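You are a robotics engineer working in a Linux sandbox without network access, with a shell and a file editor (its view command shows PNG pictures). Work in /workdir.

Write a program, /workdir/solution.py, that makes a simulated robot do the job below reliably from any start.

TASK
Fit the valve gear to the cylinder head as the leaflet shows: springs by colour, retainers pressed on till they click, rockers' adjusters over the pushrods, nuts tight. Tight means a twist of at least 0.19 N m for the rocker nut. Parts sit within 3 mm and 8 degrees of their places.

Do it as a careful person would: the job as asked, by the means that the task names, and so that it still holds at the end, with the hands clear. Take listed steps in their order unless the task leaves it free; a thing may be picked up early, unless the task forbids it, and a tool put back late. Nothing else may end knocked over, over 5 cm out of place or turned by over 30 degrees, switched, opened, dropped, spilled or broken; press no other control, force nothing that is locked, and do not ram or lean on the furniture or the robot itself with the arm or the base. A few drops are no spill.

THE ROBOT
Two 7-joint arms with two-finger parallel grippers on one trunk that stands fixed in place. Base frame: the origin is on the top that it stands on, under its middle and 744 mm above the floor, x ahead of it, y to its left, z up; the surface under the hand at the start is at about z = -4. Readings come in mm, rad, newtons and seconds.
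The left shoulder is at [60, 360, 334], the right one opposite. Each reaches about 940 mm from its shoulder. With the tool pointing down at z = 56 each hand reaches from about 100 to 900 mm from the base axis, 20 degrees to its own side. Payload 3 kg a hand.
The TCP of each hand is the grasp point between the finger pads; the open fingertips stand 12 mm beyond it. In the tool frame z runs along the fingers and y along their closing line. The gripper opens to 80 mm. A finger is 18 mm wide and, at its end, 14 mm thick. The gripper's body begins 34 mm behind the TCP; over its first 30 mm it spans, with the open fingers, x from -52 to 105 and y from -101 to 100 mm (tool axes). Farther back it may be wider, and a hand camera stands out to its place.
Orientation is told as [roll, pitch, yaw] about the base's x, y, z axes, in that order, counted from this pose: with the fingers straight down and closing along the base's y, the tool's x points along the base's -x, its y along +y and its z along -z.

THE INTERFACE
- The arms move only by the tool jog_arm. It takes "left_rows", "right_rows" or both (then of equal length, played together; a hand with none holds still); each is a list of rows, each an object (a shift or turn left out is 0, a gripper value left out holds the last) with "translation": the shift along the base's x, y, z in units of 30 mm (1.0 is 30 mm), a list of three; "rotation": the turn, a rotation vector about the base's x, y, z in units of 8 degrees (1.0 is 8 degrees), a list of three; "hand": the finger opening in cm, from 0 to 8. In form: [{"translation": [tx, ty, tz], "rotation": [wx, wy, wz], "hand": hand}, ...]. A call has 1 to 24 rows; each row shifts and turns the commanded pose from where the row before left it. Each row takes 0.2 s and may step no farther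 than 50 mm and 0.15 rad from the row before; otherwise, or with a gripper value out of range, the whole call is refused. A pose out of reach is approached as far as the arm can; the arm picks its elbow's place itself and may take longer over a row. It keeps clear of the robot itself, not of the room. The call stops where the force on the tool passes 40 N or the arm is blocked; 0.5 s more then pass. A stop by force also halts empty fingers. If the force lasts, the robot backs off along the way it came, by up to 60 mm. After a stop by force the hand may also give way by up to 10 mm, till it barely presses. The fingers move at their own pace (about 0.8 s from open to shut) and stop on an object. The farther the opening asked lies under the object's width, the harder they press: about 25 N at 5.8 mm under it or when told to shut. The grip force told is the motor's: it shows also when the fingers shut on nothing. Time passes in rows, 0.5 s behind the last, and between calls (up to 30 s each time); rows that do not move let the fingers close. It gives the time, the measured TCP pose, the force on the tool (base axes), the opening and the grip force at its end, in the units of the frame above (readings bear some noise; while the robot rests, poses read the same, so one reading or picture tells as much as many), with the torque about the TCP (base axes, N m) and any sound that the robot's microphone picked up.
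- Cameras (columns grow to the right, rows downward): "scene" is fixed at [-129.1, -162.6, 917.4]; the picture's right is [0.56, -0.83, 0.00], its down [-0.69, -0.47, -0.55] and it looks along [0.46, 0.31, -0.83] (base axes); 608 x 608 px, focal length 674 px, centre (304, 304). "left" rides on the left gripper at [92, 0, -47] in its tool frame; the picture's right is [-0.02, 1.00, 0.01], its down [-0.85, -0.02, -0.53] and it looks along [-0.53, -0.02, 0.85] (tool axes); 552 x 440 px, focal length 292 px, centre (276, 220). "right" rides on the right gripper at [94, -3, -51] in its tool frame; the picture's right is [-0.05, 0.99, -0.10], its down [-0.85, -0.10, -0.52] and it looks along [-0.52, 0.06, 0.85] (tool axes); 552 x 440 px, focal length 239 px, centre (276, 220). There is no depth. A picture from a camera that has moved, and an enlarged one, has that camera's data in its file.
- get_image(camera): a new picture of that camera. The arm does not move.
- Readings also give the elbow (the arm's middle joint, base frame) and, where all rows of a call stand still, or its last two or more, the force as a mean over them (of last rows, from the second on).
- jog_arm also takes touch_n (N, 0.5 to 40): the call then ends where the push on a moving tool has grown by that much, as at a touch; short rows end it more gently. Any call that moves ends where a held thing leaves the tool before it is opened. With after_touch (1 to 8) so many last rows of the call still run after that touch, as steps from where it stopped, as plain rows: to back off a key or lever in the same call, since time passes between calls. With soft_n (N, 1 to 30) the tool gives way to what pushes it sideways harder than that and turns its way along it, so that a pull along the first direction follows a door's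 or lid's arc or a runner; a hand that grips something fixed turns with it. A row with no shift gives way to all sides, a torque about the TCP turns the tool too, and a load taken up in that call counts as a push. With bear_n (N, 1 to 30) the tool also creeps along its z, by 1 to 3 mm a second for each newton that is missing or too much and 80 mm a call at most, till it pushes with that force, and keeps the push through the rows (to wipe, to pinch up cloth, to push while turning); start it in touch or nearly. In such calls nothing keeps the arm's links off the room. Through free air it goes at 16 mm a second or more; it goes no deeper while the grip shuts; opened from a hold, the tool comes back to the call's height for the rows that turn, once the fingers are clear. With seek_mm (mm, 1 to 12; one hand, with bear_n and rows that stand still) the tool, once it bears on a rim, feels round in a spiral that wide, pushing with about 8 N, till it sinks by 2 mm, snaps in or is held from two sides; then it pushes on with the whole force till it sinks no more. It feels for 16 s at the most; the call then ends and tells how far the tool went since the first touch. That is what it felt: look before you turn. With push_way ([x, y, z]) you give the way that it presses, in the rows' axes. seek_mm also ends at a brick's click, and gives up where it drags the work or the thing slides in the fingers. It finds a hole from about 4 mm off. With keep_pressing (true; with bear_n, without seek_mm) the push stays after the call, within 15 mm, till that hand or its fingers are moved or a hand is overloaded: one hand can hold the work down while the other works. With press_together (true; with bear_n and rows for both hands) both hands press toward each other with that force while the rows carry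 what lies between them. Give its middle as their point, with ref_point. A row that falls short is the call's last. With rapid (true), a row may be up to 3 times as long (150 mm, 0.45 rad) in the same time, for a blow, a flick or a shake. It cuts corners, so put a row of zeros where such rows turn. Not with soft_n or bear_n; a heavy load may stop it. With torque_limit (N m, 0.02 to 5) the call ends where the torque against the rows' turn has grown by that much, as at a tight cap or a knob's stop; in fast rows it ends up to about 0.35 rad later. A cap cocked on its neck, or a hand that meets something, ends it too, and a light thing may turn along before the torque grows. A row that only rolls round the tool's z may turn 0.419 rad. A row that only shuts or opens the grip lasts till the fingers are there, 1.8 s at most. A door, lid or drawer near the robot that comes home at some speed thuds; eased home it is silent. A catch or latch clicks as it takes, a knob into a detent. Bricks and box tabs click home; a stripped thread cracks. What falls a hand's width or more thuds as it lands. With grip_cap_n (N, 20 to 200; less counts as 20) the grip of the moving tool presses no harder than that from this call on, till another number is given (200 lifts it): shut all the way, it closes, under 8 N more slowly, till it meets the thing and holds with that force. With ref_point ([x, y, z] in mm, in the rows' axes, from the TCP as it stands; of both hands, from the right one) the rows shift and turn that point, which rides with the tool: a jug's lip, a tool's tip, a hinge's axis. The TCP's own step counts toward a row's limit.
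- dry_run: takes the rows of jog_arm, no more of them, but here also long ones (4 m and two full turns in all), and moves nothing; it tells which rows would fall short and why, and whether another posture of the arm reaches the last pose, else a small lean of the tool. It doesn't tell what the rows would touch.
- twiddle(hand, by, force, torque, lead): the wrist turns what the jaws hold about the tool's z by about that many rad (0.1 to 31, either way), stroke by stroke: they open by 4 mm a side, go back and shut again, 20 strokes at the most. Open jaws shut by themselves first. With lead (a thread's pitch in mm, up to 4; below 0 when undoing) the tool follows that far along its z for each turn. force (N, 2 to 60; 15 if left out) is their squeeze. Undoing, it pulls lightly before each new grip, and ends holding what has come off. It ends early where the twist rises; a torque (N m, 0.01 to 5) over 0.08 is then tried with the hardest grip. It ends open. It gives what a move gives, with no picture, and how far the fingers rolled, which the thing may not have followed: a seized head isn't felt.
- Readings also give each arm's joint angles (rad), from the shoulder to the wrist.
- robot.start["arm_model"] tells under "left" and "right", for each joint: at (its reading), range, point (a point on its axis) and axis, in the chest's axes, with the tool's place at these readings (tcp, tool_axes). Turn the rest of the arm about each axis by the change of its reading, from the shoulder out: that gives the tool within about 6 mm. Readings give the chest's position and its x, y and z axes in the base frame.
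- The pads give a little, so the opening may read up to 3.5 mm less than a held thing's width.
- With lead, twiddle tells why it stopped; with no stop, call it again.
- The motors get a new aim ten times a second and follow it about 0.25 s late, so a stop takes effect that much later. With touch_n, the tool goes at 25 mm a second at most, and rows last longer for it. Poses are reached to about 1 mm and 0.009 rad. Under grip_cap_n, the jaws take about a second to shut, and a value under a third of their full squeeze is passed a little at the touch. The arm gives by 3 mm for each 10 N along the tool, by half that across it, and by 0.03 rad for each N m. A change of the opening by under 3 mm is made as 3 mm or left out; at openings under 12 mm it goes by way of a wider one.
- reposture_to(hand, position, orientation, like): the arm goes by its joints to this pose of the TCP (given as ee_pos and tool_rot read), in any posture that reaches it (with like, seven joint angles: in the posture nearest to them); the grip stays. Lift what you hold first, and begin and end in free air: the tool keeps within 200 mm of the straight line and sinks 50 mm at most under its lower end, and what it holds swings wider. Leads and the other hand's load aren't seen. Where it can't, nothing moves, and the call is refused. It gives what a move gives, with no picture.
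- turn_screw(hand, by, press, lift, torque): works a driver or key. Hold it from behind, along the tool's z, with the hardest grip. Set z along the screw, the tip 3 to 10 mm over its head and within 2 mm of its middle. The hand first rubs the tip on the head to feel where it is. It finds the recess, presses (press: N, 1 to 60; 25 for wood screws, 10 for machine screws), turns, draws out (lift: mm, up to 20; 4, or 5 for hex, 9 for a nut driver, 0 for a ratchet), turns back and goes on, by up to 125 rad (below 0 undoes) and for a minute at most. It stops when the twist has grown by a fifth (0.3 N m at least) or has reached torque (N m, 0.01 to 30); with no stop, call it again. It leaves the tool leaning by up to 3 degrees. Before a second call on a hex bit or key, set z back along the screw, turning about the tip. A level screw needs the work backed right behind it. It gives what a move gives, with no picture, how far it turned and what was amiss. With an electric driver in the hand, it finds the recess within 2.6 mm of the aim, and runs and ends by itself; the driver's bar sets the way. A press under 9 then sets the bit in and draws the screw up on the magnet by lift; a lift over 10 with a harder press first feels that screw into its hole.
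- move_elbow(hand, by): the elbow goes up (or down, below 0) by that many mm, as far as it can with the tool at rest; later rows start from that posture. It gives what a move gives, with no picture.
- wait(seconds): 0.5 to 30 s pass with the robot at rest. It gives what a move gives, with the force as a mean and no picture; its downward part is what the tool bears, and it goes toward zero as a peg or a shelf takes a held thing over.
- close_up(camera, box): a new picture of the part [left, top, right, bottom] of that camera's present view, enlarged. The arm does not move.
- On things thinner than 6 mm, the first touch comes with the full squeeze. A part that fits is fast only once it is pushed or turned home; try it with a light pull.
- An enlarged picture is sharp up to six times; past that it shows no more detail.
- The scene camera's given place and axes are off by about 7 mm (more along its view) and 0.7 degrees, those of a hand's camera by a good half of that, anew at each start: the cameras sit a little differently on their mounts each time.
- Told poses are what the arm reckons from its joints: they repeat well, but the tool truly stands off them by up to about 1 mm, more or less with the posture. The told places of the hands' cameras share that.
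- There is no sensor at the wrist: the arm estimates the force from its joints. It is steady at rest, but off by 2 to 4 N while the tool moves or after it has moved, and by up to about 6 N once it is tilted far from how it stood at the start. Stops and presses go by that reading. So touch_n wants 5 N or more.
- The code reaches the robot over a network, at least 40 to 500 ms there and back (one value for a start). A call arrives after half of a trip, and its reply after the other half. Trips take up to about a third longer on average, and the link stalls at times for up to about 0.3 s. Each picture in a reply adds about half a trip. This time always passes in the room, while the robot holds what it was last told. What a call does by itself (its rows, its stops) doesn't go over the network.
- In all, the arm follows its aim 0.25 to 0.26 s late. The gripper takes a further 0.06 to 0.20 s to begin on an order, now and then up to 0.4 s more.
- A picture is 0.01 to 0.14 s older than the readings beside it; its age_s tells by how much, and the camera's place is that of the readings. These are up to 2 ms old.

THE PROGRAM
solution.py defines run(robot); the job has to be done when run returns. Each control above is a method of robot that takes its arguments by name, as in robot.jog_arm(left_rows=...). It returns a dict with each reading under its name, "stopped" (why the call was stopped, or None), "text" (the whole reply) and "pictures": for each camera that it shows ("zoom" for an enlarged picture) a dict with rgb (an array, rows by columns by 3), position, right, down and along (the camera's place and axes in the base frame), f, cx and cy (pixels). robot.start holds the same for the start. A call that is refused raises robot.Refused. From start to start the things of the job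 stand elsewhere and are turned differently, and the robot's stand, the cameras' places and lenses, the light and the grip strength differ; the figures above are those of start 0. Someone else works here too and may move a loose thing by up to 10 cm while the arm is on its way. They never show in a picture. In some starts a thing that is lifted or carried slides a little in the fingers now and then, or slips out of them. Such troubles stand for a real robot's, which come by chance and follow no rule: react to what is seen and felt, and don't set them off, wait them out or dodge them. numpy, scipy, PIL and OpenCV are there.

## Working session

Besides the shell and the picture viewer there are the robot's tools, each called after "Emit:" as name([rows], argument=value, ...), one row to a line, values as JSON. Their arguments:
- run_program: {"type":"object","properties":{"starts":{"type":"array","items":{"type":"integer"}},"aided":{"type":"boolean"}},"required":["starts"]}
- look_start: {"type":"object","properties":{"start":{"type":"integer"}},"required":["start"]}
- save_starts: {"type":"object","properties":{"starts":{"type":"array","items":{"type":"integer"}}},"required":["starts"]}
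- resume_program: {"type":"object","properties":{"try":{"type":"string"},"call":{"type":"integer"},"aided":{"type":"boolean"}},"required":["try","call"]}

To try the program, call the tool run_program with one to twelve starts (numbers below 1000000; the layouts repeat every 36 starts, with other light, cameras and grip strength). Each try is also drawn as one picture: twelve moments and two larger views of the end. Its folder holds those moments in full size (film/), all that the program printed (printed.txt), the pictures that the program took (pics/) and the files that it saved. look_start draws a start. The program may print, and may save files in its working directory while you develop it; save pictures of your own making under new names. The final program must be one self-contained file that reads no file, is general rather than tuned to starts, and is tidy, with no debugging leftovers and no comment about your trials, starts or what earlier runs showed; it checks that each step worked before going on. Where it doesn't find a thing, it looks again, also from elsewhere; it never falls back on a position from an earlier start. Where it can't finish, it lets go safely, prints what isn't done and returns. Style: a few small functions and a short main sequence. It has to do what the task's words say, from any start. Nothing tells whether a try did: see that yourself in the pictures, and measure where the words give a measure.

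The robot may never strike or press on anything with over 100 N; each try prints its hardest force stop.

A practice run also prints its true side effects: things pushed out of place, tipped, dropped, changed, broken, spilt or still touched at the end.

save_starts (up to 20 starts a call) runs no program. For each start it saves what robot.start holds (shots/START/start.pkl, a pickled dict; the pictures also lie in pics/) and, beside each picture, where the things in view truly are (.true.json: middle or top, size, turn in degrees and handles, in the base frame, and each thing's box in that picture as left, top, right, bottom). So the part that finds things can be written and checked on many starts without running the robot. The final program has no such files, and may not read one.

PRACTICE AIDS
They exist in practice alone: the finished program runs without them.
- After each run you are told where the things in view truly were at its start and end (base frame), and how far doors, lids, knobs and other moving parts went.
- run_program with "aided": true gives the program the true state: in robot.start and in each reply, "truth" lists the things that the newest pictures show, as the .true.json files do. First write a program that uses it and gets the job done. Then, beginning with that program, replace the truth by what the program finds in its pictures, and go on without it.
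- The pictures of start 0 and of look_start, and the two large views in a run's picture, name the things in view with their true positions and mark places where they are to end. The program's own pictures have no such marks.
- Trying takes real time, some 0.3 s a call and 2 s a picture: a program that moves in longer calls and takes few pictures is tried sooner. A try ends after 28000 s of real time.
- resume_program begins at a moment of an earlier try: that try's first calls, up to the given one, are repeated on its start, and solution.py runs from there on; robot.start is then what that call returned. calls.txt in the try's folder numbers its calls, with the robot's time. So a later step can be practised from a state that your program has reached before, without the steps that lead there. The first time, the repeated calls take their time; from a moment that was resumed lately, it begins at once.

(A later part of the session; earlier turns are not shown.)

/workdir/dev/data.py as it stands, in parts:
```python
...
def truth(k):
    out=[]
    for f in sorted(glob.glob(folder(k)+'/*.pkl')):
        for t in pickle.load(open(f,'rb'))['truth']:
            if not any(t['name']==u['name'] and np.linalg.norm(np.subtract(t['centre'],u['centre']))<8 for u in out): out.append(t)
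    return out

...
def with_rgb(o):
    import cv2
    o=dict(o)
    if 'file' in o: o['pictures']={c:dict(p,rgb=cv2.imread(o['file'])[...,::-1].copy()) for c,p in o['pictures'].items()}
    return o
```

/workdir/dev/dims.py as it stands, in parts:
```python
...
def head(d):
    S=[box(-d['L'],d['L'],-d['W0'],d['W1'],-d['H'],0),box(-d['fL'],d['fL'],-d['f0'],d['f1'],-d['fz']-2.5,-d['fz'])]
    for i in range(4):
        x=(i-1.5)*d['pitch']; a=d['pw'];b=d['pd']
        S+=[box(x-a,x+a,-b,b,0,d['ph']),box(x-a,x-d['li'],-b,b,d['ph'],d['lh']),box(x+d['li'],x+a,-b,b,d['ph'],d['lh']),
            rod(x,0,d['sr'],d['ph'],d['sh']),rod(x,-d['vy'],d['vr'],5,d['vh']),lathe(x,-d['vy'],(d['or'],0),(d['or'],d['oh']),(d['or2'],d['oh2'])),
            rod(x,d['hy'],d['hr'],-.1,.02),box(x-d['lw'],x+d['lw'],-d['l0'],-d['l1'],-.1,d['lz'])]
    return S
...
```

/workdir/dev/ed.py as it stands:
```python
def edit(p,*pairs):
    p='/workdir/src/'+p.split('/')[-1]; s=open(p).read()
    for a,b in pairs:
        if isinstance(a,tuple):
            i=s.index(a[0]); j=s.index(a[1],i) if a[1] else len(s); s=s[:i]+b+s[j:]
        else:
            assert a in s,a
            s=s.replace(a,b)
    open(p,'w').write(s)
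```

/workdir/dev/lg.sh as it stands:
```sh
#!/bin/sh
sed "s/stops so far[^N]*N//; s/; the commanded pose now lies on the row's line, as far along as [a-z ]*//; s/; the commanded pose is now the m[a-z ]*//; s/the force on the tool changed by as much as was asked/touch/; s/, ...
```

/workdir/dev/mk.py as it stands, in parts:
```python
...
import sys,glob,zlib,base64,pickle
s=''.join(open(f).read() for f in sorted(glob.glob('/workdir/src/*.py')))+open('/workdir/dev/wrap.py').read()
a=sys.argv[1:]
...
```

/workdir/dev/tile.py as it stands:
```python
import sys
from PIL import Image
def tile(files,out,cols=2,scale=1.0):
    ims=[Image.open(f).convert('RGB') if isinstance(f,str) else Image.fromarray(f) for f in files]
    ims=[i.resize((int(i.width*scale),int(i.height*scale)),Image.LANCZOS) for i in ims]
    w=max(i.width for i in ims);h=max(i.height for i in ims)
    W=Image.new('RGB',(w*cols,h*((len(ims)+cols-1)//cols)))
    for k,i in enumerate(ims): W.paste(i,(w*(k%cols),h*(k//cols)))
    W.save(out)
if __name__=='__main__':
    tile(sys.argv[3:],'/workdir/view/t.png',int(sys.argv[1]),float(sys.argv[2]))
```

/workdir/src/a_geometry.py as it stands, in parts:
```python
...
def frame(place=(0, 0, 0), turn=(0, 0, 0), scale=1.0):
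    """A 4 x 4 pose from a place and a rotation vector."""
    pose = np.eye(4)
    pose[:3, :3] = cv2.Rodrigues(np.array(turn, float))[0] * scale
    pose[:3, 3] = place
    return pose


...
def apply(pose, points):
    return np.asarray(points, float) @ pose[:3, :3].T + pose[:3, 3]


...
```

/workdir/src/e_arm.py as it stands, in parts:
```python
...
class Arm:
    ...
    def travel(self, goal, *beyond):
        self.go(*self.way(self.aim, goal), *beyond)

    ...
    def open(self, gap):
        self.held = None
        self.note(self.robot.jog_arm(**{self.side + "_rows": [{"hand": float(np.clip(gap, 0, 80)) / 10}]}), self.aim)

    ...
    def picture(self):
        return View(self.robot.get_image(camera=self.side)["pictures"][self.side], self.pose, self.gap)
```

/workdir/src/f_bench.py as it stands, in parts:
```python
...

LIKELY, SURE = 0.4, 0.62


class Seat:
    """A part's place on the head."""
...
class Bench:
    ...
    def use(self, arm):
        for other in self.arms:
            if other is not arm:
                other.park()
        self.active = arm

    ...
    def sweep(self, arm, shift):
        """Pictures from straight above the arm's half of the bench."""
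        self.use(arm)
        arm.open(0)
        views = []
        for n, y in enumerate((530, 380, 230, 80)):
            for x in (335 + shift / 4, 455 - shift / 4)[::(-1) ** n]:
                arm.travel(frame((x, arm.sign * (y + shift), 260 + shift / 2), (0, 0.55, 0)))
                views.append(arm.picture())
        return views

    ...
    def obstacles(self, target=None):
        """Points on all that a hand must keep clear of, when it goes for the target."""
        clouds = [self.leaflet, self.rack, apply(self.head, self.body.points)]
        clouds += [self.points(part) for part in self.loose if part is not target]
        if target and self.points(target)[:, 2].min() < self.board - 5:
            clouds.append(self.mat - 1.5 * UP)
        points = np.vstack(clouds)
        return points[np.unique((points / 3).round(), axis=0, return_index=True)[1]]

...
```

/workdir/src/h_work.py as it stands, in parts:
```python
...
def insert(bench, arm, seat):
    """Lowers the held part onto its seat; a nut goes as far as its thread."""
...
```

Emit:
run_program(starts=[40,41,42,44,45,46,47,48,49,50,51,52], aided=true)

```text
start 40: the program ran to its end; ended at 134 s after 66 calls; force stops 0; side effects: none; picture: runs/028_start40/film.png
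truly, at the start (base frame, mm): cylinder head middle [293.0, 71.0, 65.0], turned -91.0 degrees; red valve spring middle [371.0, 294.0, 25.0], turned 93.0 degrees; pushrod middle [426.0, 372.0, 47.0], turned 158.0 degrees; rocker arm middle [426.0, 15.0, 20.0], turned -46.0 degrees; blue valve spring middle [342.0, 427.0, 25.0], turned -131.0 degrees; pushrod middle [426.0, 323.0, 47.0], turned -129.0 degrees; rocker arm middle [388.0, -172.0, 20.0], turned 113.0 degrees; blue valve spring middle [347.0, 228.0, 25.0], turned -13.0 degrees; pushrod middle [427.0, 274.0, 47.0], turned -3.0 degrees; rocker arm middle [177.0, -234.0, 8.0], turned 6.0 degrees; red valve spring middle [341.0, 333.0, 25.0], turned -156.0 degrees; pushrod middle [428.0, 225.0, 47.0], turned 107.0 degrees; rocker arm middle [349.0, -351.0, 8.0], turned -67.0 degrees; spring retainer middle [250.0, 520.0, 2.0], turned -10.0 degrees; rocker nut middle [214.0, -73.0, 17.0], turned 103.0 degrees; spring retainer middle [269.0, 374.0, 13.0], turned 41.0 degrees
truly, at the end (base frame, mm): cylinder head middle [293.0, 71.0, 65.0], turned -91.0 degrees; red valve spring middle [371.0, 294.0, 25.0], turned 93.0 degrees; pushrod middle [426.0, 372.0, 47.0], turned 158.0 degrees; rocker arm middle [426.0, 15.0, 20.0], turned -46.0 degrees; blue valve spring middle [342.0, 427.0, 25.0], turned -131.0 degrees; pushrod middle [426.0, 323.0, 47.0], turned -129.0 degrees; rocker arm middle [388.0, -172.0, 20.0], turned 113.0 degrees; blue valve spring middle [347.0, 228.0, 25.0], turned -13.0 degrees; pushrod middle [427.0, 274.0, 47.0], turned -3.0 degrees; rocker arm middle [177.0, -234.0, 8.0], turned 6.0 degrees; red valve spring middle [341.0, 333.0, 25.0], turned -156.0 degrees; pushrod middle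 [428.0, 225.0, 47.0], turned 107.0 degrees; rocker arm middle [349.0, -351.0, 8.0], turned -67.0 degrees; spring retainer middle [250.0, 520.0, 2.0], turned -10.0 degrees; rocker nut middle [214.0, -73.0, 17.0], turned 103.0 degrees; spring retainer middle [269.0, 374.0, 13.0], turned 41.0 degrees

start 41: the program ran to its end; ended at 154 s after 66 calls; force stops 0; side effects: none; picture: runs/028_start41/film.png
truly, at the start (base frame, mm): cylinder head middle [341.0, 120.0, 71.0], turned -102.0 degrees; red valve spring middle [437.0, 381.0, 27.0], turned -4.0 degrees; pushrod middle [483.0, 261.0, 51.0], turned -35.0 degrees; rocker arm middle [165.0, -100.0, 11.0], turned 121.0 degrees; blue valve spring middle [434.0, 281.0, 27.0], turned -123.0 degrees; pushrod middle [493.0, 314.0, 51.0], turned -165.0 degrees; rocker arm middle [449.0, -8.0, 21.0], turned 170.0 degrees; blue valve spring middle [390.0, 367.0, 27.0], turned 65.0 degrees; pushrod middle [502.0, 367.0, 51.0], turned -135.0 degrees; rocker arm middle [226.0, -283.0, 10.0], turned 67.0 degrees; red valve spring middle [458.0, 447.0, 27.0], turned 35.0 degrees; pushrod middle [511.0, 420.0, 51.0], turned -18.0 degrees; rocker arm middle [347.0, -275.0, 21.0], turned 23.0 degrees; spring retainer middle [360.0, 485.0, 14.0], turned -86.0 degrees; rocker nut middle [218.0, -73.0, 19.0], turned -115.0 degrees; spring retainer middle [378.0, 415.0, 14.0], turned -88.0 degrees
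truly, at the end (base frame, mm): cylinder head middle [341.0, 120.0, 71.0], turned -102.0 degrees; red valve spring middle [437.0, 381.0, 27.0], turned -4.0 degrees; pushrod middle [483.0, 261.0, 51.0], turned -35.0 degrees; rocker arm middle [165.0, -100.0, 11.0], turned 121.0 degrees; blue valve spring middle [434.0, 281.0, 27.0], turned -123.0 degrees; pushrod middle [493.0, 314.0, 51.0], turned -165.0 degrees; rocker arm middle [449.0, -8.0, 21.0], turned 170.0 degrees; blue valve spring middle [390.0, 367.0, 27.0], turned 65.0 degrees; pushrod middle [502.0, 367.0, 51.0], turned -135.0 degrees; red valve spring middle [458.0, 447.0, 27.0], turned 35.0 degrees; pushrod middle [511.0, 420.0, 51.0], turned -18.0 degrees; rocker arm middle [347.0, -275.0, 21.0], turned 23.0 degrees; spring retainer middle [360.0, 485.0, 14.0], turned -86.0 degrees; rocker nut middle [218.0, -73.0, 19.0], turned -115.0 degrees; spring retainer middle [378.0, 415.0, 14.0], turned -88.0 degrees; rocker nut middle [240.0, -125.0, 19.0], turned -123.0 degrees

start 42: the program ran to its end; ended at 30 s after 18 calls; force stops 2, the hardest at 40 N; side effects: none; picture: runs/028_start42/film.png
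truly, at the start (base frame, mm): cylinder head middle [283.0, -123.0, 70.0], turned -76.0 degrees; red valve spring middle [240.0, 240.0, 26.0], turned 5.0 degrees; pushrod middle [321.0, 103.0, 50.0], turned -27.0 degrees; rocker arm middle [397.0, -329.0, 20.0], turned -116.0 degrees; blue valve spring middle [252.0, 116.0, 26.0], turned -137.0 degrees; pushrod middle [322.0, 157.0, 50.0], turned -64.0 degrees; rocker arm middle [531.0, -345.0, 10.0], turned -56.0 degrees; blue valve spring middle [364.0, 1.0, 26.0], turned -136.0 degrees; pushrod middle [323.0, 211.0, 50.0], turned 51.0 degrees; rocker arm middle [423.0, -391.0, 20.0], turned 100.0 degrees; red valve spring middle [259.0, 161.0, 26.0], turned 103.0 degrees; pushrod middle [324.0, 265.0, 50.0], turned 165.0 degrees; rocker arm middle [511.0, -430.0, 20.0], turned 95.0 degrees; spring retainer middle [119.0, 142.0, 12.0], turned -115.0 degrees; rocker nut middle [267.0, -292.0, 17.0], turned 59.0 degrees; spring retainer middle [189.0, 154.0, 12.0], turned -129.0 degrees
truly, at the end (base frame, mm): cylinder head middle [283.0, -123.0, 70.0], turned -76.0 degrees; red valve spring middle [240.0, 240.0, 26.0], turned 5.0 degrees; pushrod middle [321.0, 103.0, 50.0], turned -27.0 degrees; rocker arm middle [397.0, -329.0, 20.0], turned -116.0 degrees; blue valve spring middle [252.0, 116.0, 26.0], turned -137.0 degrees; pushrod middle [322.0, 157.0, 50.0], turned -64.0 degrees; rocker arm middle [531.0, -345.0, 10.0], turned -56.0 degrees; blue valve spring middle [364.0, 1.0, 26.0], turned -136.0 degrees; pushrod middle [323.0, 211.0, 50.0], turned 51.0 degrees; rocker arm middle [423.0, -391.0, 20.0], turned 100.0 degrees; red valve spring middle [259.0, 161.0, 26.0], turned 103.0 degrees; pushrod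 middle [324.0, 265.0, 50.0], turned 165.0 degrees; rocker arm middle [511.0, -430.0, 20.0], turned 95.0 degrees; spring retainer middle [119.0, 142.0, 12.0], turned -115.0 degrees; rocker nut middle [267.0, -292.0, 17.0], turned 59.0 degrees; spring retainer middle [189.0, 154.0, 12.0], turned -129.0 degrees
Stopped, as the bench could not be made out. Not done:

start 44: the program ran to its end; ended at 129 s after 66 calls; force stops 0; side effects: none; picture: runs/028_start44/film.png
truly, at the start (base frame, mm): cylinder head middle [296.0, 40.0, 73.0], turned -94.0 degrees; red valve spring middle [373.0, 227.0, 29.0], turned 178.0 degrees; pushrod middle [454.0, 222.0, 53.0], turned -38.0 degrees; rocker arm middle [195.0, -22.0, 24.0], turned 143.0 degrees; blue valve spring middle [354.0, 302.0, 29.0], turned -22.0 degrees; pushrod middle [445.0, 275.0, 53.0], turned -170.0 degrees; rocker arm middle [178.0, -237.0, 24.0], turned -57.0 degrees; blue valve spring middle [345.0, 256.0, 29.0], turned 148.0 degrees; pushrod middle [437.0, 328.0, 53.0], turned -89.0 degrees; rocker arm middle [367.0, -150.0, 24.0], turned -106.0 degrees; red valve spring middle [350.0, 393.0, 29.0], turned -143.0 degrees; pushrod middle [428.0, 380.0, 53.0], turned 154.0 degrees; rocker arm middle [335.0, -342.0, 24.0], turned -177.0 degrees; spring retainer middle [273.0, 395.0, 16.0], turned -16.0 degrees; rocker nut middle [199.0, -85.0, 21.0], turned 38.0 degrees; spring retainer middle [289.0, 343.0, 16.0], turned 165.0 degrees
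truly, at the end (base frame, mm): cylinder head middle [296.0, 40.0, 73.0], turned -94.0 degrees; red valve spring middle [373.0, 227.0, 29.0], turned 178.0 degrees; pushrod middle [454.0, 222.0, 53.0], turned -38.0 degrees; rocker arm middle [195.0, -22.0, 24.0], turned 143.0 degrees; blue valve spring middle [354.0, 302.0, 29.0], turned -22.0 degrees; pushrod middle [445.0, 275.0, 53.0], turned -170.0 degrees; blue valve spring middle [345.0, 256.0, 29.0], turned 148.0 degrees; pushrod middle [437.0, 328.0, 53.0], turned -89.0 degrees; rocker arm middle [367.0, -150.0, 24.0], turned -106.0 degrees; red valve spring middle [350.0, 393.0, 29.0], turned -143.0 degrees; pushrod middle [428.0, 380.0, 53.0], turned 154.0 degrees; rocker arm middle [335.0, -342.0, 24.0], turned -177.0 degrees; spring retainer middle [273.0, 395.0, 16.0], turned -16.0 degrees; rocker nut middle [199.0, -85.0, 21.0], turned 38.0 degrees; spring retainer middle [289.0, 343.0, 16.0], turned 165.0 degrees; rocker nut middle [216.0, -134.0, 21.0], turned 74.0 degrees

start 45: the program ran to its end; ended at 29 s after 18 calls; force stops 2, the hardest at 40 N; side effects: none; picture: runs/028_start45/film.png
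truly, at the start (base frame, mm): cylinder head middle [308.0, -119.0, 69.0], turned -80.0 degrees; red valve spring middle [296.0, 116.0, 25.0], turned 48.0 degrees; pushrod middle [394.0, 94.0, 48.0], turned 68.0 degrees; rocker arm middle [430.0, -158.0, 19.0], turned 169.0 degrees; blue valve spring middle [287.0, 241.0, 25.0], turned 139.0 degrees; pushrod middle [374.0, 143.0, 48.0], turned 78.0 degrees; rocker arm middle [239.0, -453.0, 6.0], turned 69.0 degrees; blue valve spring middle [300.0, 174.0, 25.0], turned -23.0 degrees; pushrod middle [355.0, 193.0, 48.0], turned -137.0 degrees; rocker arm middle [487.0, -432.0, 19.0], turned -103.0 degrees; pushrod middle [336.0, 242.0, 48.0], turned 51.0 degrees; rocker arm middle [506.0, -367.0, 19.0], turned 31.0 degrees; spring retainer middle [204.0, 220.0, 12.0], turned -104.0 degrees; rocker nut middle [319.0, -299.0, 17.0], turned 71.0 degrees; spring retainer middle [206.0, 162.0, 12.0], turned -135.0 degrees; rocker nut middle [257.0, -301.0, 17.0], turned 168.0 degrees
truly, at the end (base frame, mm): cylinder head middle [308.0, -119.0, 69.0], turned -80.0 degrees; red valve spring middle [296.0, 116.0, 25.0], turned 48.0 degrees; rocker arm middle [430.0, -158.0, 19.0], turned 169.0 degrees; blue valve spring middle [287.0, 241.0, 25.0], turned 139.0 degrees; pushrod middle [374.0, 143.0, 48.0], turned 78.0 degrees; rocker arm middle [239.0, -453.0, 6.0], turned 69.0 degrees; blue valve spring middle [300.0, 174.0, 25.0], turned -23.0 degrees; pushrod middle [355.0, 193.0, 48.0], turned -137.0 degrees; rocker arm middle [487.0, -432.0, 19.0], turned -103.0 degrees; pushrod middle [336.0, 242.0, 48.0], turned 51.0 degrees; rocker arm middle [506.0, -367.0, 19.0], turned 31.0 degrees; spring retainer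 middle [204.0, 220.0, 12.0], turned -104.0 degrees; rocker nut middle [319.0, -299.0, 17.0], turned 71.0 degrees; spring retainer middle [206.0, 162.0, 12.0], turned -135.0 degrees; rocker nut middle [257.0, -301.0, 17.0], turned 168.0 degrees; spring retainer middle [188.0, 107.0, 12.0], turned -97.0 degrees
Stopped, as the bench could not be made out. Not done:

start 46: the program ran to its end; ended at 136 s after 66 calls; force stops 0; side effects: none; picture: runs/028_start46/film.png
truly, at the start (base frame, mm): cylinder head middle [264.0, 85.0, 69.0], turned -88.0 degrees; red valve spring middle [268.0, 323.0, 26.0], turned 6.0 degrees; pushrod middle [384.0, 236.0, 49.0], turned 6.0 degrees; rocker arm middle [293.0, -161.0, 20.0], turned 8.0 degrees; blue valve spring middle [291.0, 383.0, 26.0], turned 97.0 degrees; pushrod middle [371.0, 287.0, 49.0], turned 138.0 degrees; rocker arm middle [152.0, -2.0, 10.0], turned 147.0 degrees; blue valve spring middle [294.0, 454.0, 26.0], turned 67.0 degrees; pushrod middle [358.0, 338.0, 49.0], turned -81.0 degrees; rocker arm middle [369.0, -162.0, 20.0], turned -173.0 degrees; red valve spring middle [277.0, 254.0, 26.0], turned 4.0 degrees; pushrod middle [344.0, 388.0, 49.0], turned 150.0 degrees; rocker arm middle [324.0, -305.0, 11.0], turned 16.0 degrees; rocker nut middle [197.0, -113.0, 18.0], turned -1.0 degrees; spring retainer middle [174.0, 390.0, 13.0], turned 153.0 degrees; rocker nut middle [248.0, -130.0, 18.0], turned 13.0 degrees
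truly, at the end (base frame, mm): cylinder head middle [264.0, 85.0, 69.0], turned -88.0 degrees; red valve spring middle [268.0, 323.0, 26.0], turned 6.0 degrees; pushrod middle [384.0, 236.0, 49.0], turned 6.0 degrees; rocker arm middle [293.0, -161.0, 20.0], turned 8.0 degrees; blue valve spring middle [291.0, 383.0, 26.0], turned 97.0 degrees; pushrod middle [371.0, 287.0, 49.0], turned 138.0 degrees; rocker arm middle [152.0, -2.0, 10.0], turned 147.0 degrees; blue valve spring middle [294.0, 454.0, 26.0], turned 67.0 degrees; pushrod middle [358.0, 338.0, 49.0], turned -81.0 degrees; rocker arm middle [369.0, -162.0, 20.0], turned -173.0 degrees; red valve spring middle [277.0, 254.0, 26.0], turned 4.0 degrees; pushrod middle [344.0, 388.0, 49.0], turned 150.0 degrees; rocker arm middle [324.0, -305.0, 11.0], turned 16.0 degrees; spring retainer middle [118.0, 491.0, 2.0], turned 26.0 degrees; rocker nut middle [197.0, -113.0, 18.0], turned -1.0 degrees; spring retainer middle [174.0, 390.0, 13.0], turned 153.0 degrees

start 47: the program ran to its end; ended at 152 s after 66 calls; force stops 0; side effects: none; picture: runs/028_start47/film.png
truly, at the start (base frame, mm): cylinder head middle [263.0, 110.0, 73.0], turned -90.0 degrees; red valve spring middle [314.0, 318.0, 29.0], turned 146.0 degrees; pushrod middle [377.0, 311.0, 53.0], turned -24.0 degrees; rocker arm middle [284.0, -285.0, 23.0], turned 72.0 degrees; blue valve spring middle [303.0, 441.0, 29.0], turned 87.0 degrees; pushrod middle [380.0, 364.0, 53.0], turned 16.0 degrees; rocker arm middle [149.0, -63.0, 16.0], turned -40.0 degrees; blue valve spring middle [370.0, 210.0, 29.0], turned 133.0 degrees; pushrod middle [384.0, 417.0, 53.0], turned 98.0 degrees; rocker arm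 middle [143.0, 24.0, 13.0], turned 158.0 degrees; red valve spring middle [306.0, 377.0, 29.0], turned 178.0 degrees; pushrod middle [387.0, 471.0, 53.0], turned -18.0 degrees; rocker arm middle [286.0, -208.0, 23.0], turned -125.0 degrees; spring retainer middle [216.0, 462.0, 16.0], turned 175.0 degrees; rocker nut middle [258.0, -61.0, 21.0], turned -175.0 degrees; spring retainer middle [239.0, 378.0, 16.0], turned 178.0 degrees
truly, at the end (base frame, mm): cylinder head middle [263.0, 110.0, 73.0], turned -90.0 degrees; red valve spring middle [314.0, 318.0, 29.0], turned 146.0 degrees; pushrod middle [377.0, 311.0, 53.0], turned -24.0 degrees; rocker arm middle [284.0, -285.0, 23.0], turned 72.0 degrees; blue valve spring middle [303.0, 441.0, 29.0], turned 87.0 degrees; pushrod middle [380.0, 364.0, 53.0], turned 16.0 degrees; rocker arm middle [149.0, -63.0, 16.0], turned -40.0 degrees; blue valve spring middle [370.0, 210.0, 29.0], turned 133.0 degrees; pushrod middle [384.0, 417.0, 53.0], turned 98.0 degrees; rocker arm middle [143.0, 24.0, 13.0], turned 158.0 degrees; red valve spring middle [306.0, 377.0, 29.0], turned 178.0 degrees; rocker arm middle [286.0, -208.0, 23.0], turned -125.0 degrees; spring retainer middle [216.0, 462.0, 16.0], turned 175.0 degrees; rocker nut middle [258.0, -61.0, 21.0], turned -175.0 degrees; spring retainer middle [239.0, 378.0, 16.0], turned 178.0 degrees; rocker nut middle [219.0, -150.0, 21.0], turned 74.0 degrees

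start 48: the program ran to its end; ended at 147 s after 67 calls; force stops 0; side effects: none; picture: runs/028_start48/film.png
truly, at the start (base frame, mm): cylinder head middle [330.0, 59.0, 61.0], turned -92.0 degrees; red valve spring middle [410.0, 272.0, 20.0], turned -59.0 degrees; pushrod middle [432.0, 216.0, 42.0], turned 4.0 degrees; rocker arm middle [342.0, -162.0, 14.0], turned -14.0 degrees; blue valve spring middle [434.0, 412.0, 20.0], turned -121.0 degrees; pushrod middle [452.0, 262.0, 42.0], turned 167.0 degrees; rocker arm middle [195.0, 21.0, 3.0], turned -164.0 degrees; blue valve spring middle [404.0, 319.0, 20.0], turned -108.0 degrees; pushrod middle [473.0, 309.0, 42.0], turned 83.0 degrees; rocker arm middle [397.0, -237.0, 14.0], turned -121.0 degrees; red valve spring middle [360.0, 219.0, 20.0], turned 148.0 degrees; pushrod middle [494.0, 355.0, 42.0], turned 42.0 degrees; rocker arm middle [157.0, -252.0, 3.0], turned -163.0 degrees; spring retainer middle [332.0, 517.0, -4.0], turned 44.0 degrees; rocker nut middle [227.0, -43.0, 12.0], turned -113.0 degrees; spring retainer middle [283.0, 339.0, 7.0], turned 53.0 degrees
truly, at the end (base frame, mm): cylinder head middle [330.0, 59.0, 61.0], turned -92.0 degrees; red valve spring middle [410.0, 272.0, 20.0], turned -59.0 degrees; pushrod middle [432.0, 216.0, 42.0], turned 4.0 degrees; rocker arm middle [342.0, -162.0, 14.0], turned -14.0 degrees; blue valve spring middle [434.0, 412.0, 20.0], turned -121.0 degrees; pushrod middle [452.0, 262.0, 42.0], turned 167.0 degrees; rocker arm middle [195.0, 21.0, 3.0], turned -164.0 degrees; blue valve spring middle [404.0, 319.0, 20.0], turned -108.0 degrees; pushrod middle [473.0, 309.0, 42.0], turned 83.0 degrees; rocker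 arm middle [397.0, -237.0, 14.0], turned -121.0 degrees; red valve spring middle [360.0, 219.0, 20.0], turned 148.0 degrees; pushrod middle [494.0, 355.0, 42.0], turned 42.0 degrees; rocker arm middle [157.0, -252.0, 3.0], turned -163.0 degrees; spring retainer middle [332.0, 517.0, -4.0], turned 44.0 degrees; rocker nut middle [227.0, -43.0, 12.0], turned -113.0 degrees; spring retainer middle [283.0, 339.0, 7.0], turned 53.0 degrees

start 49: the program ran to its end; ended at 140 s after 66 calls; force stops 0; side effects: none; picture: runs/028_start49/film.png
truly, at the start (base frame, mm): cylinder head middle [254.0, 143.0, 63.0], turned -77.0 degrees; red valve spring middle [275.0, 487.0, 22.0], turned -154.0 degrees; pushrod middle [379.0, 332.0, 44.0], turned 61.0 degrees; rocker arm middle [165.0, -269.0, 1.0], turned -141.0 degrees; blue valve spring middle [293.0, 392.0, 22.0], turned 102.0 degrees; pushrod middle [364.0, 380.0, 44.0], turned 173.0 degrees; rocker arm middle [465.0, -90.0, 6.0], turned 81.0 degrees; blue valve spring middle [363.0, 249.0, 22.0], turned 137.0 degrees; pushrod middle [349.0, 428.0, 44.0], turned 62.0 degrees; rocker arm middle [436.0, -199.0, 16.0], turned -139.0 degrees; red valve spring middle [247.0, 435.0, 22.0], turned 128.0 degrees; pushrod middle [333.0, 476.0, 44.0], turned -134.0 degrees; rocker arm middle [348.0, -214.0, 16.0], turned -28.0 degrees; spring retainer middle [163.0, 473.0, 9.0], turned 114.0 degrees; rocker nut middle [226.0, -21.0, 14.0], turned -9.0 degrees; spring retainer middle [188.0, 419.0, 9.0], turned 81.0 degrees
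truly, at the end (base frame, mm): cylinder head middle [254.0, 143.0, 63.0], turned -77.0 degrees; red valve spring middle [275.0, 487.0, 22.0], turned -154.0 degrees; pushrod middle [379.0, 332.0, 44.0], turned 61.0 degrees; rocker arm middle [165.0, -269.0, 1.0], turned -141.0 degrees; blue valve spring middle [293.0, 392.0, 22.0], turned 102.0 degrees; pushrod middle [364.0, 380.0, 44.0], turned 173.0 degrees; rocker arm middle [465.0, -90.0, 6.0], turned 81.0 degrees; blue valve spring middle [363.0, 249.0, 22.0], turned 137.0 degrees; pushrod middle [349.0, 428.0, 44.0], turned 62.0 degrees; rocker arm middle [436.0, -199.0, 16.0], turned -139.0 degrees; red valve spring middle [247.0, 435.0, 22.0], turned 128.0 degrees; pushrod middle [333.0, 476.0, 44.0], turned -134.0 degrees; rocker arm middle [348.0, -214.0, 16.0], turned -28.0 degrees; rocker nut middle [226.0, -21.0, 14.0], turned -9.0 degrees; rocker nut middle [227.0, -70.0, 14.0], turned -174.0 degrees; spring retainer middle [220.0, 387.0, 9.0], turned 26.0 degrees

start 50: the program ran to its end; ended at 142 s after 66 calls; force stops 0; side effects: none; picture: runs/028_start50/film.png
truly, at the start (base frame, mm): cylinder head middle [300.0, 138.0, 67.0], turned -101.0 degrees; red valve spring middle [385.0, 475.0, 27.0], turned 161.0 degrees; pushrod middle [458.0, 459.0, 49.0], turned -48.0 degrees; rocker arm middle [302.0, -105.0, 22.0], turned -40.0 degrees; blue valve spring middle [371.0, 301.0, 27.0], turned -23.0 degrees; pushrod middle [453.0, 411.0, 49.0], turned -38.0 degrees; rocker arm middle [221.0, -250.0, 10.0], turned -126.0 degrees; blue valve spring middle [351.0, 361.0, 27.0], turned 37.0 degrees; pushrod middle [448.0, 363.0, 49.0], turned 87.0 degrees;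 rocker arm middle [426.0, -169.0, 10.0], turned -180.0 degrees; red valve spring middle [384.0, 434.0, 27.0], turned 137.0 degrees; pushrod middle [443.0, 314.0, 49.0], turned -76.0 degrees; rocker arm middle [183.0, 10.0, 22.0], turned -90.0 degrees; spring retainer middle [342.0, 485.0, 15.0], turned -115.0 degrees; rocker nut middle [270.0, -43.0, 20.0], turned 57.0 degrees; spring retainer middle [250.0, 451.0, 15.0], turned 106.0 degrees
truly, at the end (base frame, mm): cylinder head middle [300.0, 138.0, 67.0], turned -101.0 degrees; red valve spring middle [385.0, 475.0, 27.0], turned 161.0 degrees; rocker arm middle [302.0, -105.0, 22.0], turned -40.0 degrees; blue valve spring middle [371.0, 301.0, 27.0], turned -23.0 degrees; pushrod middle [453.0, 411.0, 49.0], turned -38.0 degrees; blue valve spring middle [351.0, 361.0, 27.0], turned 37.0 degrees; pushrod middle [448.0, 363.0, 49.0], turned 87.0 degrees; rocker arm middle [426.0, -169.0, 10.0], turned -180.0 degrees; red valve spring middle [384.0, 434.0, 27.0], turned 137.0 degrees; pushrod middle [443.0, 314.0, 49.0], turned -76.0 degrees; rocker arm middle [183.0, 10.0, 22.0], turned -90.0 degrees; spring retainer middle [342.0, 485.0, 15.0], turned -115.0 degrees; rocker nut middle [270.0, -43.0, 20.0], turned 57.0 degrees; spring retainer middle [250.0, 451.0, 15.0], turned 106.0 degrees; rocker nut middle [194.0, -57.0, 20.0], turned 73.0 degrees; spring retainer middle [277.0, 375.0, 15.0], turned -164.0 degrees

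start 51: the program ran to its end; ended at 166 s after 66 calls; force stops 0; side effects: none; picture: runs/028_start51/film.png
truly, at the start (base frame, mm): cylinder head middle [318.0, -65.0, 70.0], turned -81.0 degrees; red valve spring middle [321.0, 119.0, 27.0], turned -51.0 degrees; pushrod middle [397.0, 120.0, 50.0], turned -119.0 degrees; rocker arm middle [555.0, -357.0, 8.0], turned 2.0 degrees; blue valve spring middle [311.0, 285.0, 27.0], turned 158.0 degrees; pushrod middle [391.0, 172.0, 50.0], turned 143.0 degrees; rocker arm middle [448.0, -430.0, 21.0], turned 53.0 degrees; blue valve spring middle [343.0, 153.0, 27.0], turned 65.0 degrees; pushrod middle [384.0, 224.0, 50.0], turned 94.0 degrees; rocker arm middle [447.0, -231.0, 21.0], turned -163.0 degrees; red valve spring middle [315.0, 220.0, 27.0], turned 45.0 degrees; pushrod middle [377.0, 276.0, 50.0], turned -81.0 degrees; rocker arm middle [290.0, -355.0, 21.0], turned -13.0 degrees; rocker nut middle [279.0, -277.0, 19.0], turned -160.0 degrees; rocker nut middle [325.0, -277.0, 19.0], turned 35.0 degrees; rocker nut middle [348.0, -351.0, 19.0], turned 9.0 degrees
truly, at the end (base frame, mm): cylinder head middle [318.0, -65.0, 70.0], turned -81.0 degrees; red valve spring middle [321.0, 119.0, 27.0], turned -51.0 degrees; pushrod middle [397.0, 120.0, 50.0], turned -119.0 degrees; rocker arm middle [555.0, -357.0, 8.0], turned 2.0 degrees; pushrod middle [391.0, 172.0, 50.0], turned 143.0 degrees; rocker arm middle [448.0, -430.0, 21.0], turned 53.0 degrees; blue valve spring middle [343.0, 153.0, 27.0], turned 65.0 degrees; pushrod middle [384.0, 224.0, 50.0], turned 94.0 degrees; rocker arm middle [447.0, -231.0, 21.0], turned -163.0 degrees; red valve spring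 middle [315.0, 220.0, 27.0], turned 45.0 degrees; pushrod middle [377.0, 276.0, 50.0], turned -81.0 degrees; rocker arm middle [290.0, -355.0, 21.0], turned -13.0 degrees; spring retainer middle [196.0, 288.0, 14.0], turned -155.0 degrees; rocker nut middle [279.0, -277.0, 19.0], turned -160.0 degrees; spring retainer middle [275.0, 192.0, 14.0], turned -17.0 degrees; rocker nut middle [325.0, -277.0, 19.0], turned 35.0 degrees

start 52: the program ran to its end; ended at 137 s after 66 calls; force stops 0; side effects: none; picture: runs/028_start52/film.png
truly, at the start (base frame, mm): cylinder head middle [315.0, 89.0, 60.0], turned -85.0 degrees; red valve spring middle [373.0, 292.0, 21.0], turned 163.0 degrees; pushrod middle [423.0, 301.0, 42.0], turned -29.0 degrees; rocker arm middle [196.0, -263.0, 4.0], turned 3.0 degrees; blue valve spring middle [338.0, 338.0, 21.0], turned 63.0 degrees; pushrod middle [430.0, 348.0, 42.0], turned 83.0 degrees; rocker arm middle [427.0, -75.0, 16.0], turned -44.0 degrees; blue valve spring middle [371.0, 374.0, 21.0], turned 23.0 degrees; pushrod middle [438.0, 394.0, 42.0], turned 178.0 degrees; rocker arm middle [503.0, -204.0, 3.0], turned 66.0 degrees; red valve spring middle [317.0, 419.0, 21.0], turned 11.0 degrees; pushrod middle [445.0, 440.0, 42.0], turned 166.0 degrees; rocker arm middle [338.0, -270.0, 16.0], turned 51.0 degrees; rocker nut middle [271.0, -72.0, 14.0], turned -96.0 degrees; spring retainer middle [269.0, 373.0, 9.0], turned 45.0 degrees; rocker nut middle [224.0, -108.0, 14.0], turned -121.0 degrees
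truly, at the end (base frame, mm): cylinder head middle [315.0, 89.0, 60.0], turned -85.0 degrees; red valve spring middle [373.0, 292.0, 21.0], turned 163.0 degrees; pushrod middle [423.0, 301.0, 42.0], turned -29.0 degrees; rocker arm middle [196.0, -263.0, 4.0], turned 3.0 degrees; blue valve spring middle [338.0, 338.0, 21.0], turned 63.0 degrees; pushrod middle [430.0, 348.0, 42.0], turned 83.0 degrees; rocker arm middle [427.0, -75.0, 16.0], turned -44.0 degrees; blue valve spring middle [371.0, 374.0, 21.0], turned 23.0 degrees; pushrod middle [438.0, 394.0, 42.0], turned 178.0 degrees; rocker arm middle [503.0, -204.0, 3.0], turned 66.0 degrees; red valve spring middle [317.0, 419.0, 21.0], turned 11.0 degrees; pushrod middle [445.0, 440.0, 42.0], turned 166.0 degrees; rocker arm middle [338.0, -270.0, 16.0], turned 51.0 degrees; spring retainer middle [138.0, 456.0, -2.0], turned 35.0 degrees; rocker nut middle [271.0, -72.0, 14.0], turned -96.0 degrees; spring retainer middle [269.0, 373.0, 9.0], turned 45.0 degrees
```

```bash
cd /workdir && sh dev/lg.sh 028_start42 | cut -c1-200 | head -16; python3 dev/tile.py 2 0.8 runs/028_start40/leaflet.png runs/028_start41/leaflet.png $(ls runs/028_start42/film/*.png | sed -n '6p') $(ls runs/028_start45/film/*.png | sed -n '6p'); ls runs/028_start42/film
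```

```text
  #1 jog l t=2.1  [449.6, -101.2, 330.2] [-0.002, -0.004, 0.0] F[0.3, -0.6, 0.0] Tz0.02 g80.0/0.0
  #2 jog r t=2.9  [372.7, -379.4, 359.1] [0.0, 0.002, 0.0] F[-0.4, 0.1, -0.1] Tz0.01 g80.0/0.0
  #3 jog r t=5.6  [288.9, -710.2, 300.3] [0.002, -0.003, -0.201] F[-1.8, 1.7, 1.0] Tz0.04 g80.0/0.1
  #4 rep r t=7.4 {'position': [290, -710, 300], 'orientation': [0, 0, -0.2], 'like': [-0.99, -0.35, 0.0, 2.5, 0.0, 1.0, -0.79]} [290.4, -710.4, 300.1] [0.0, 0.001, -0.201] F[-0.5, 1.4, 1.6] Tz0.04 g80
  #5 jog l t=9.1  [450.4, -101.2, 330.1] [0.0, 0.0, -0.001] F[-0.2, -0.5, 0.1] Tz-0.02 g0.0/24.3
  #6 jog l t=13.5  [334.7, 530.6, 259.6] [-0.004, 0.55, 0.0] F[-0.1, -0.7, -0.4] Tz-0.12 g0.0/23.9
  #8 jog l t=15.1  [406.4, 530.5, 260.4] [-0.005, 0.55, -0.008] F[-1.1, -0.2, 1.4] Tz-0.13 g0.0/0.1 the left wrist leant on something, up to 59 N hardest press of base, trunk or arm so far: 38 N  stop
PRINT stopped in row 4: the force on the tool passed its limit at 40 N (the readings are from after the stop)
  #9 jog l t=16.0  [406.5, 530.6, 260.3] [-0.004, 0.55, -0.008] F[-1.1, 0.0, 1.3] Tz-0.14 g0.0/0.0 the left wrist leant on something, up to 19 N hardest press of base, trunk or arm so far: 38 N 
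  #10 jog l t=17.4  [348.3, 580.2, 284.3] [0.0, 0.55, -0.005] F[1.1, -0.2, -1.5] Tz-0.02 g0.0/0.1 the left wrist leant on something, up to 6 N hardest press of base, trunk or arm so far: 38 N 
  #12 jog l t=18.8  [393.3, 580.3, 284.7] [-0.002, 0.553, -0.007] F[-1.5, 0.2, 0.0] Tz-0.08 g0.0/0.2 the left wrist leant on something, up to 63 N hardest press of base, trunk or arm so far: 49 N  sto
PRINT stopped in row 3: the force on the tool passed its limit at 40 N (the readings are from after the stop)
  #13 jog l t=19.6  [393.5, 580.4, 284.5] [0.0, 0.551, -0.007] F[-1.6, 0.1, 0.0] Tz-0.09 g0.0/0.1 the left wrist leant on something, up to 19 N hardest press of base, trunk or arm so far: 49 N 
  #14 jog l t=21.1  [325.3, 489.9, 240.1] [0.004, 0.552, 0.003] F[0.1, -0.2, 0.8] Tz-0.04 g0.0/0.0 the left wrist leant on something, up to 5 N hardest press of base, trunk or arm so far: 49 N 
  #16 jog l t=23.8  [396.9, 487.6, 236.2] [-0.014, 0.557, -0.016] F[0.3, -1.2, 0.6] Tz-0.12 g0.0/0.0 the left wrist leant on something, up to 96 N hardest press of base, trunk or arm so far: 90 N  sto
PRINT stopped in row 4: the arm was blocked (hand on something outside)
00_0s.png
01_6s.png
02_6s.png
03_13s.png
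04_13s.png
05_19s.png
06_19s.png
07_24s.png
08_24s.png
09_30s.png
10_30s.png
11_30s.png
```

View /workdir/view/t.png

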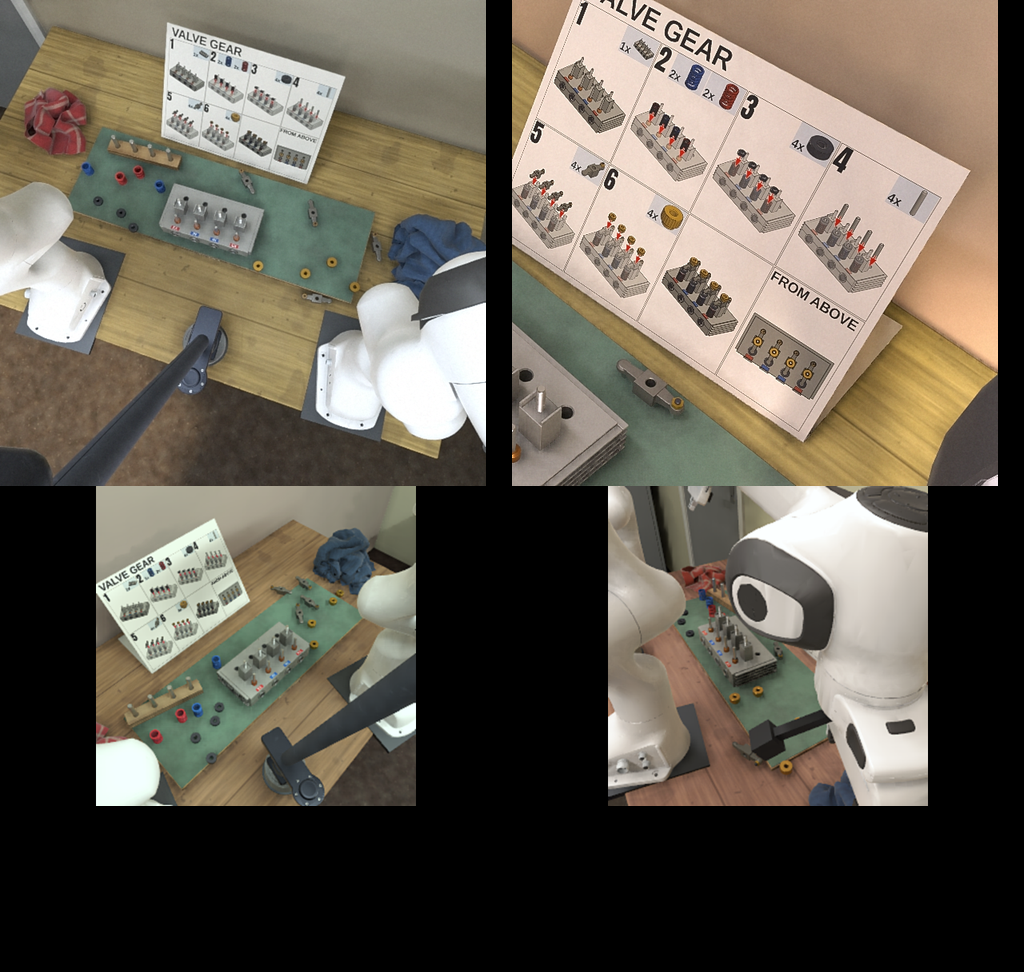

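```bash
cd /workdir && sh dev/lg.sh 028_start45 | grep "leant" | cut -c1-60; cat > dev/t4.py <<'E'
from data import *
import json,cv2
ims=[]
for k in range(36):
    c=pickle.load(open(f'shots/{k}/start.pkl','rb'))['pictures']['scene']; T=truth(k)
    h=[t for t in T if t['name']=='cylinder head'][0]; a=np.radians(h['yaw']); ex=np.array([np.cos(a),np.sin(a),0]); ey=np.array([-np.sin(a),np.cos(a),0])
    u,v=np.meshgrid(np.arange(-690,690,6),np.arange(620,200,-4))
    P=np.array([*h['centre'][:2],-4])+u[...,None]*ex+v[...,None]*ey
    q=(P-c['position'])@np.c_[c['right'],c['down'],c['along']]; px=(q[...,:2]/q[...,2:]*c['f']+(c['cx'],c['cy'])).astype(np.float32)
    im=cv2.remap(np.uint8(c['rgb']),px,None,1)
    for y in (400,500): im[(620-y)//4,::4]=(255,0,255)
    cv2.putText(im,f"{k} {h['yaw']+90:.0f} {np.dot(h['centre'],ey):.0f}",(2,100),0,.4,(0,255,255)); ims.append(im)
tile(ims,'view/t.png',6)
E
python3 dev/t4.py
```

```text
  #8 jog l t=15.5  [433.7, 526.9, 259.8] [-0.007, 0.559, -0.
  #12 jog l t=19.7  [435.4, 579.2, 285.5] [-0.002, 0.553, -0
  #13 jog l t=20.6  [435.1, 579.0, 285.8] [-0.001, 0.555, -0
  #14 jog l t=22.4  [325.3, 489.9, 239.3] [0.007, 0.544, -0.
  #16 jog l t=24.5  [453.2, 490.3, 239.8] [-0.005, 0.552, -0
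  #17 jog l t=27.0  [290.1, 710.3, 299.4] [0.0, 0.0, 0.201] 
```

View /workdir/view/t.png

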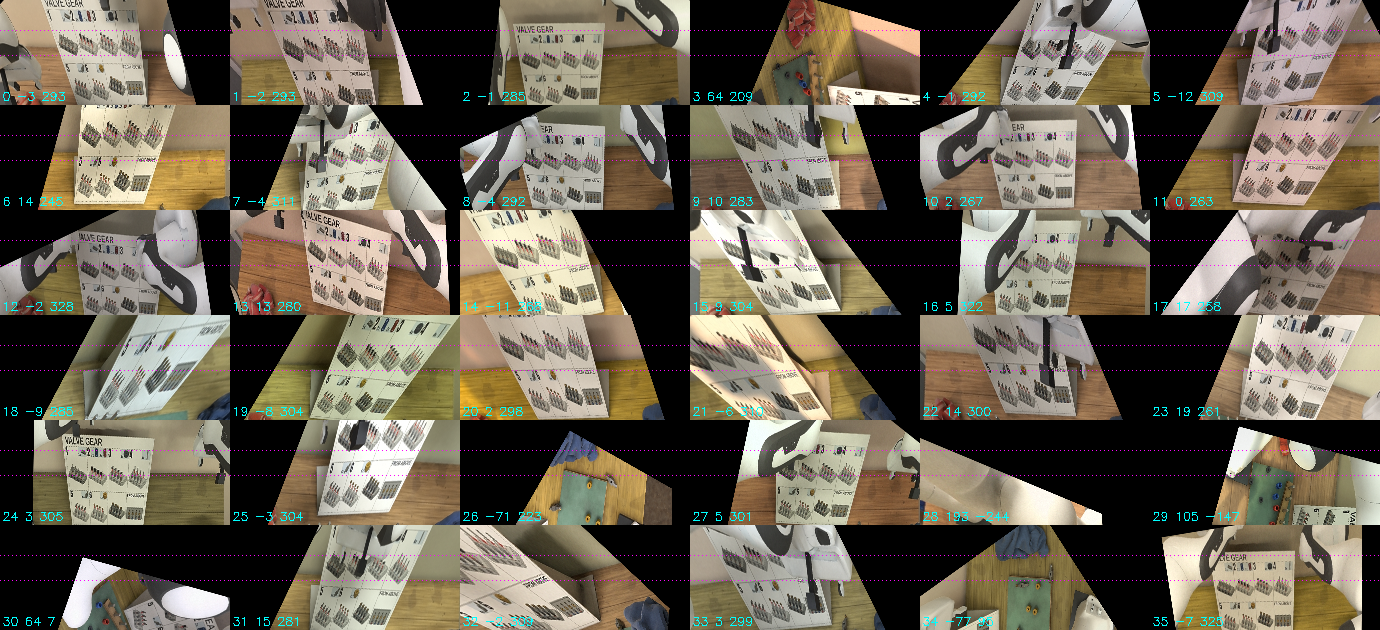

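```bash
cd /workdir && cat > /tmp/e.py <<'E'
import sys; sys.path.insert(0,'/workdir/dev')
from ed import edit
edit('f_bench.py',
(('''        """Pictures from straight above''','                views.append(arm.picture())'),'''        """Pictures from straight above the arm's half of the bench. The wrist keeps off a wall that may run askew."""
        self.use(arm)
        arm.open(0)
        views = []
        for n, y in enumerate(np.add((530, 380, 230, 80), shift)):
            for x in (335, min(455, 500 - 0.27 * y))[::(-1) ** n]:
                arm.travel(frame((x, arm.sign * y, 260 + shift / 2), (0, 0.55, 0)))
'''),
('''        clouds = [self.leaflet, self.rack, apply(self.head, self.body.points)]
''','''        clouds = [self.leaflet, self.rack, apply(self.head, self.body.points), apply(self.head, WALL)]
'''),
('LIKELY, SURE = 0.4, 0.62\n','''LIKELY, SURE = 0.4, 0.62
# The nearest that the wall behind the bench can be, from the head.
WALL = [(x, 440 - 0.23 * abs(x), z) for x in range(-690, 700, 30) for z in range(0, 500, 30)]
'''))
E
python3 /tmp/e.py; python3 dev/mk.py - - False
```

```text
(no output)
```

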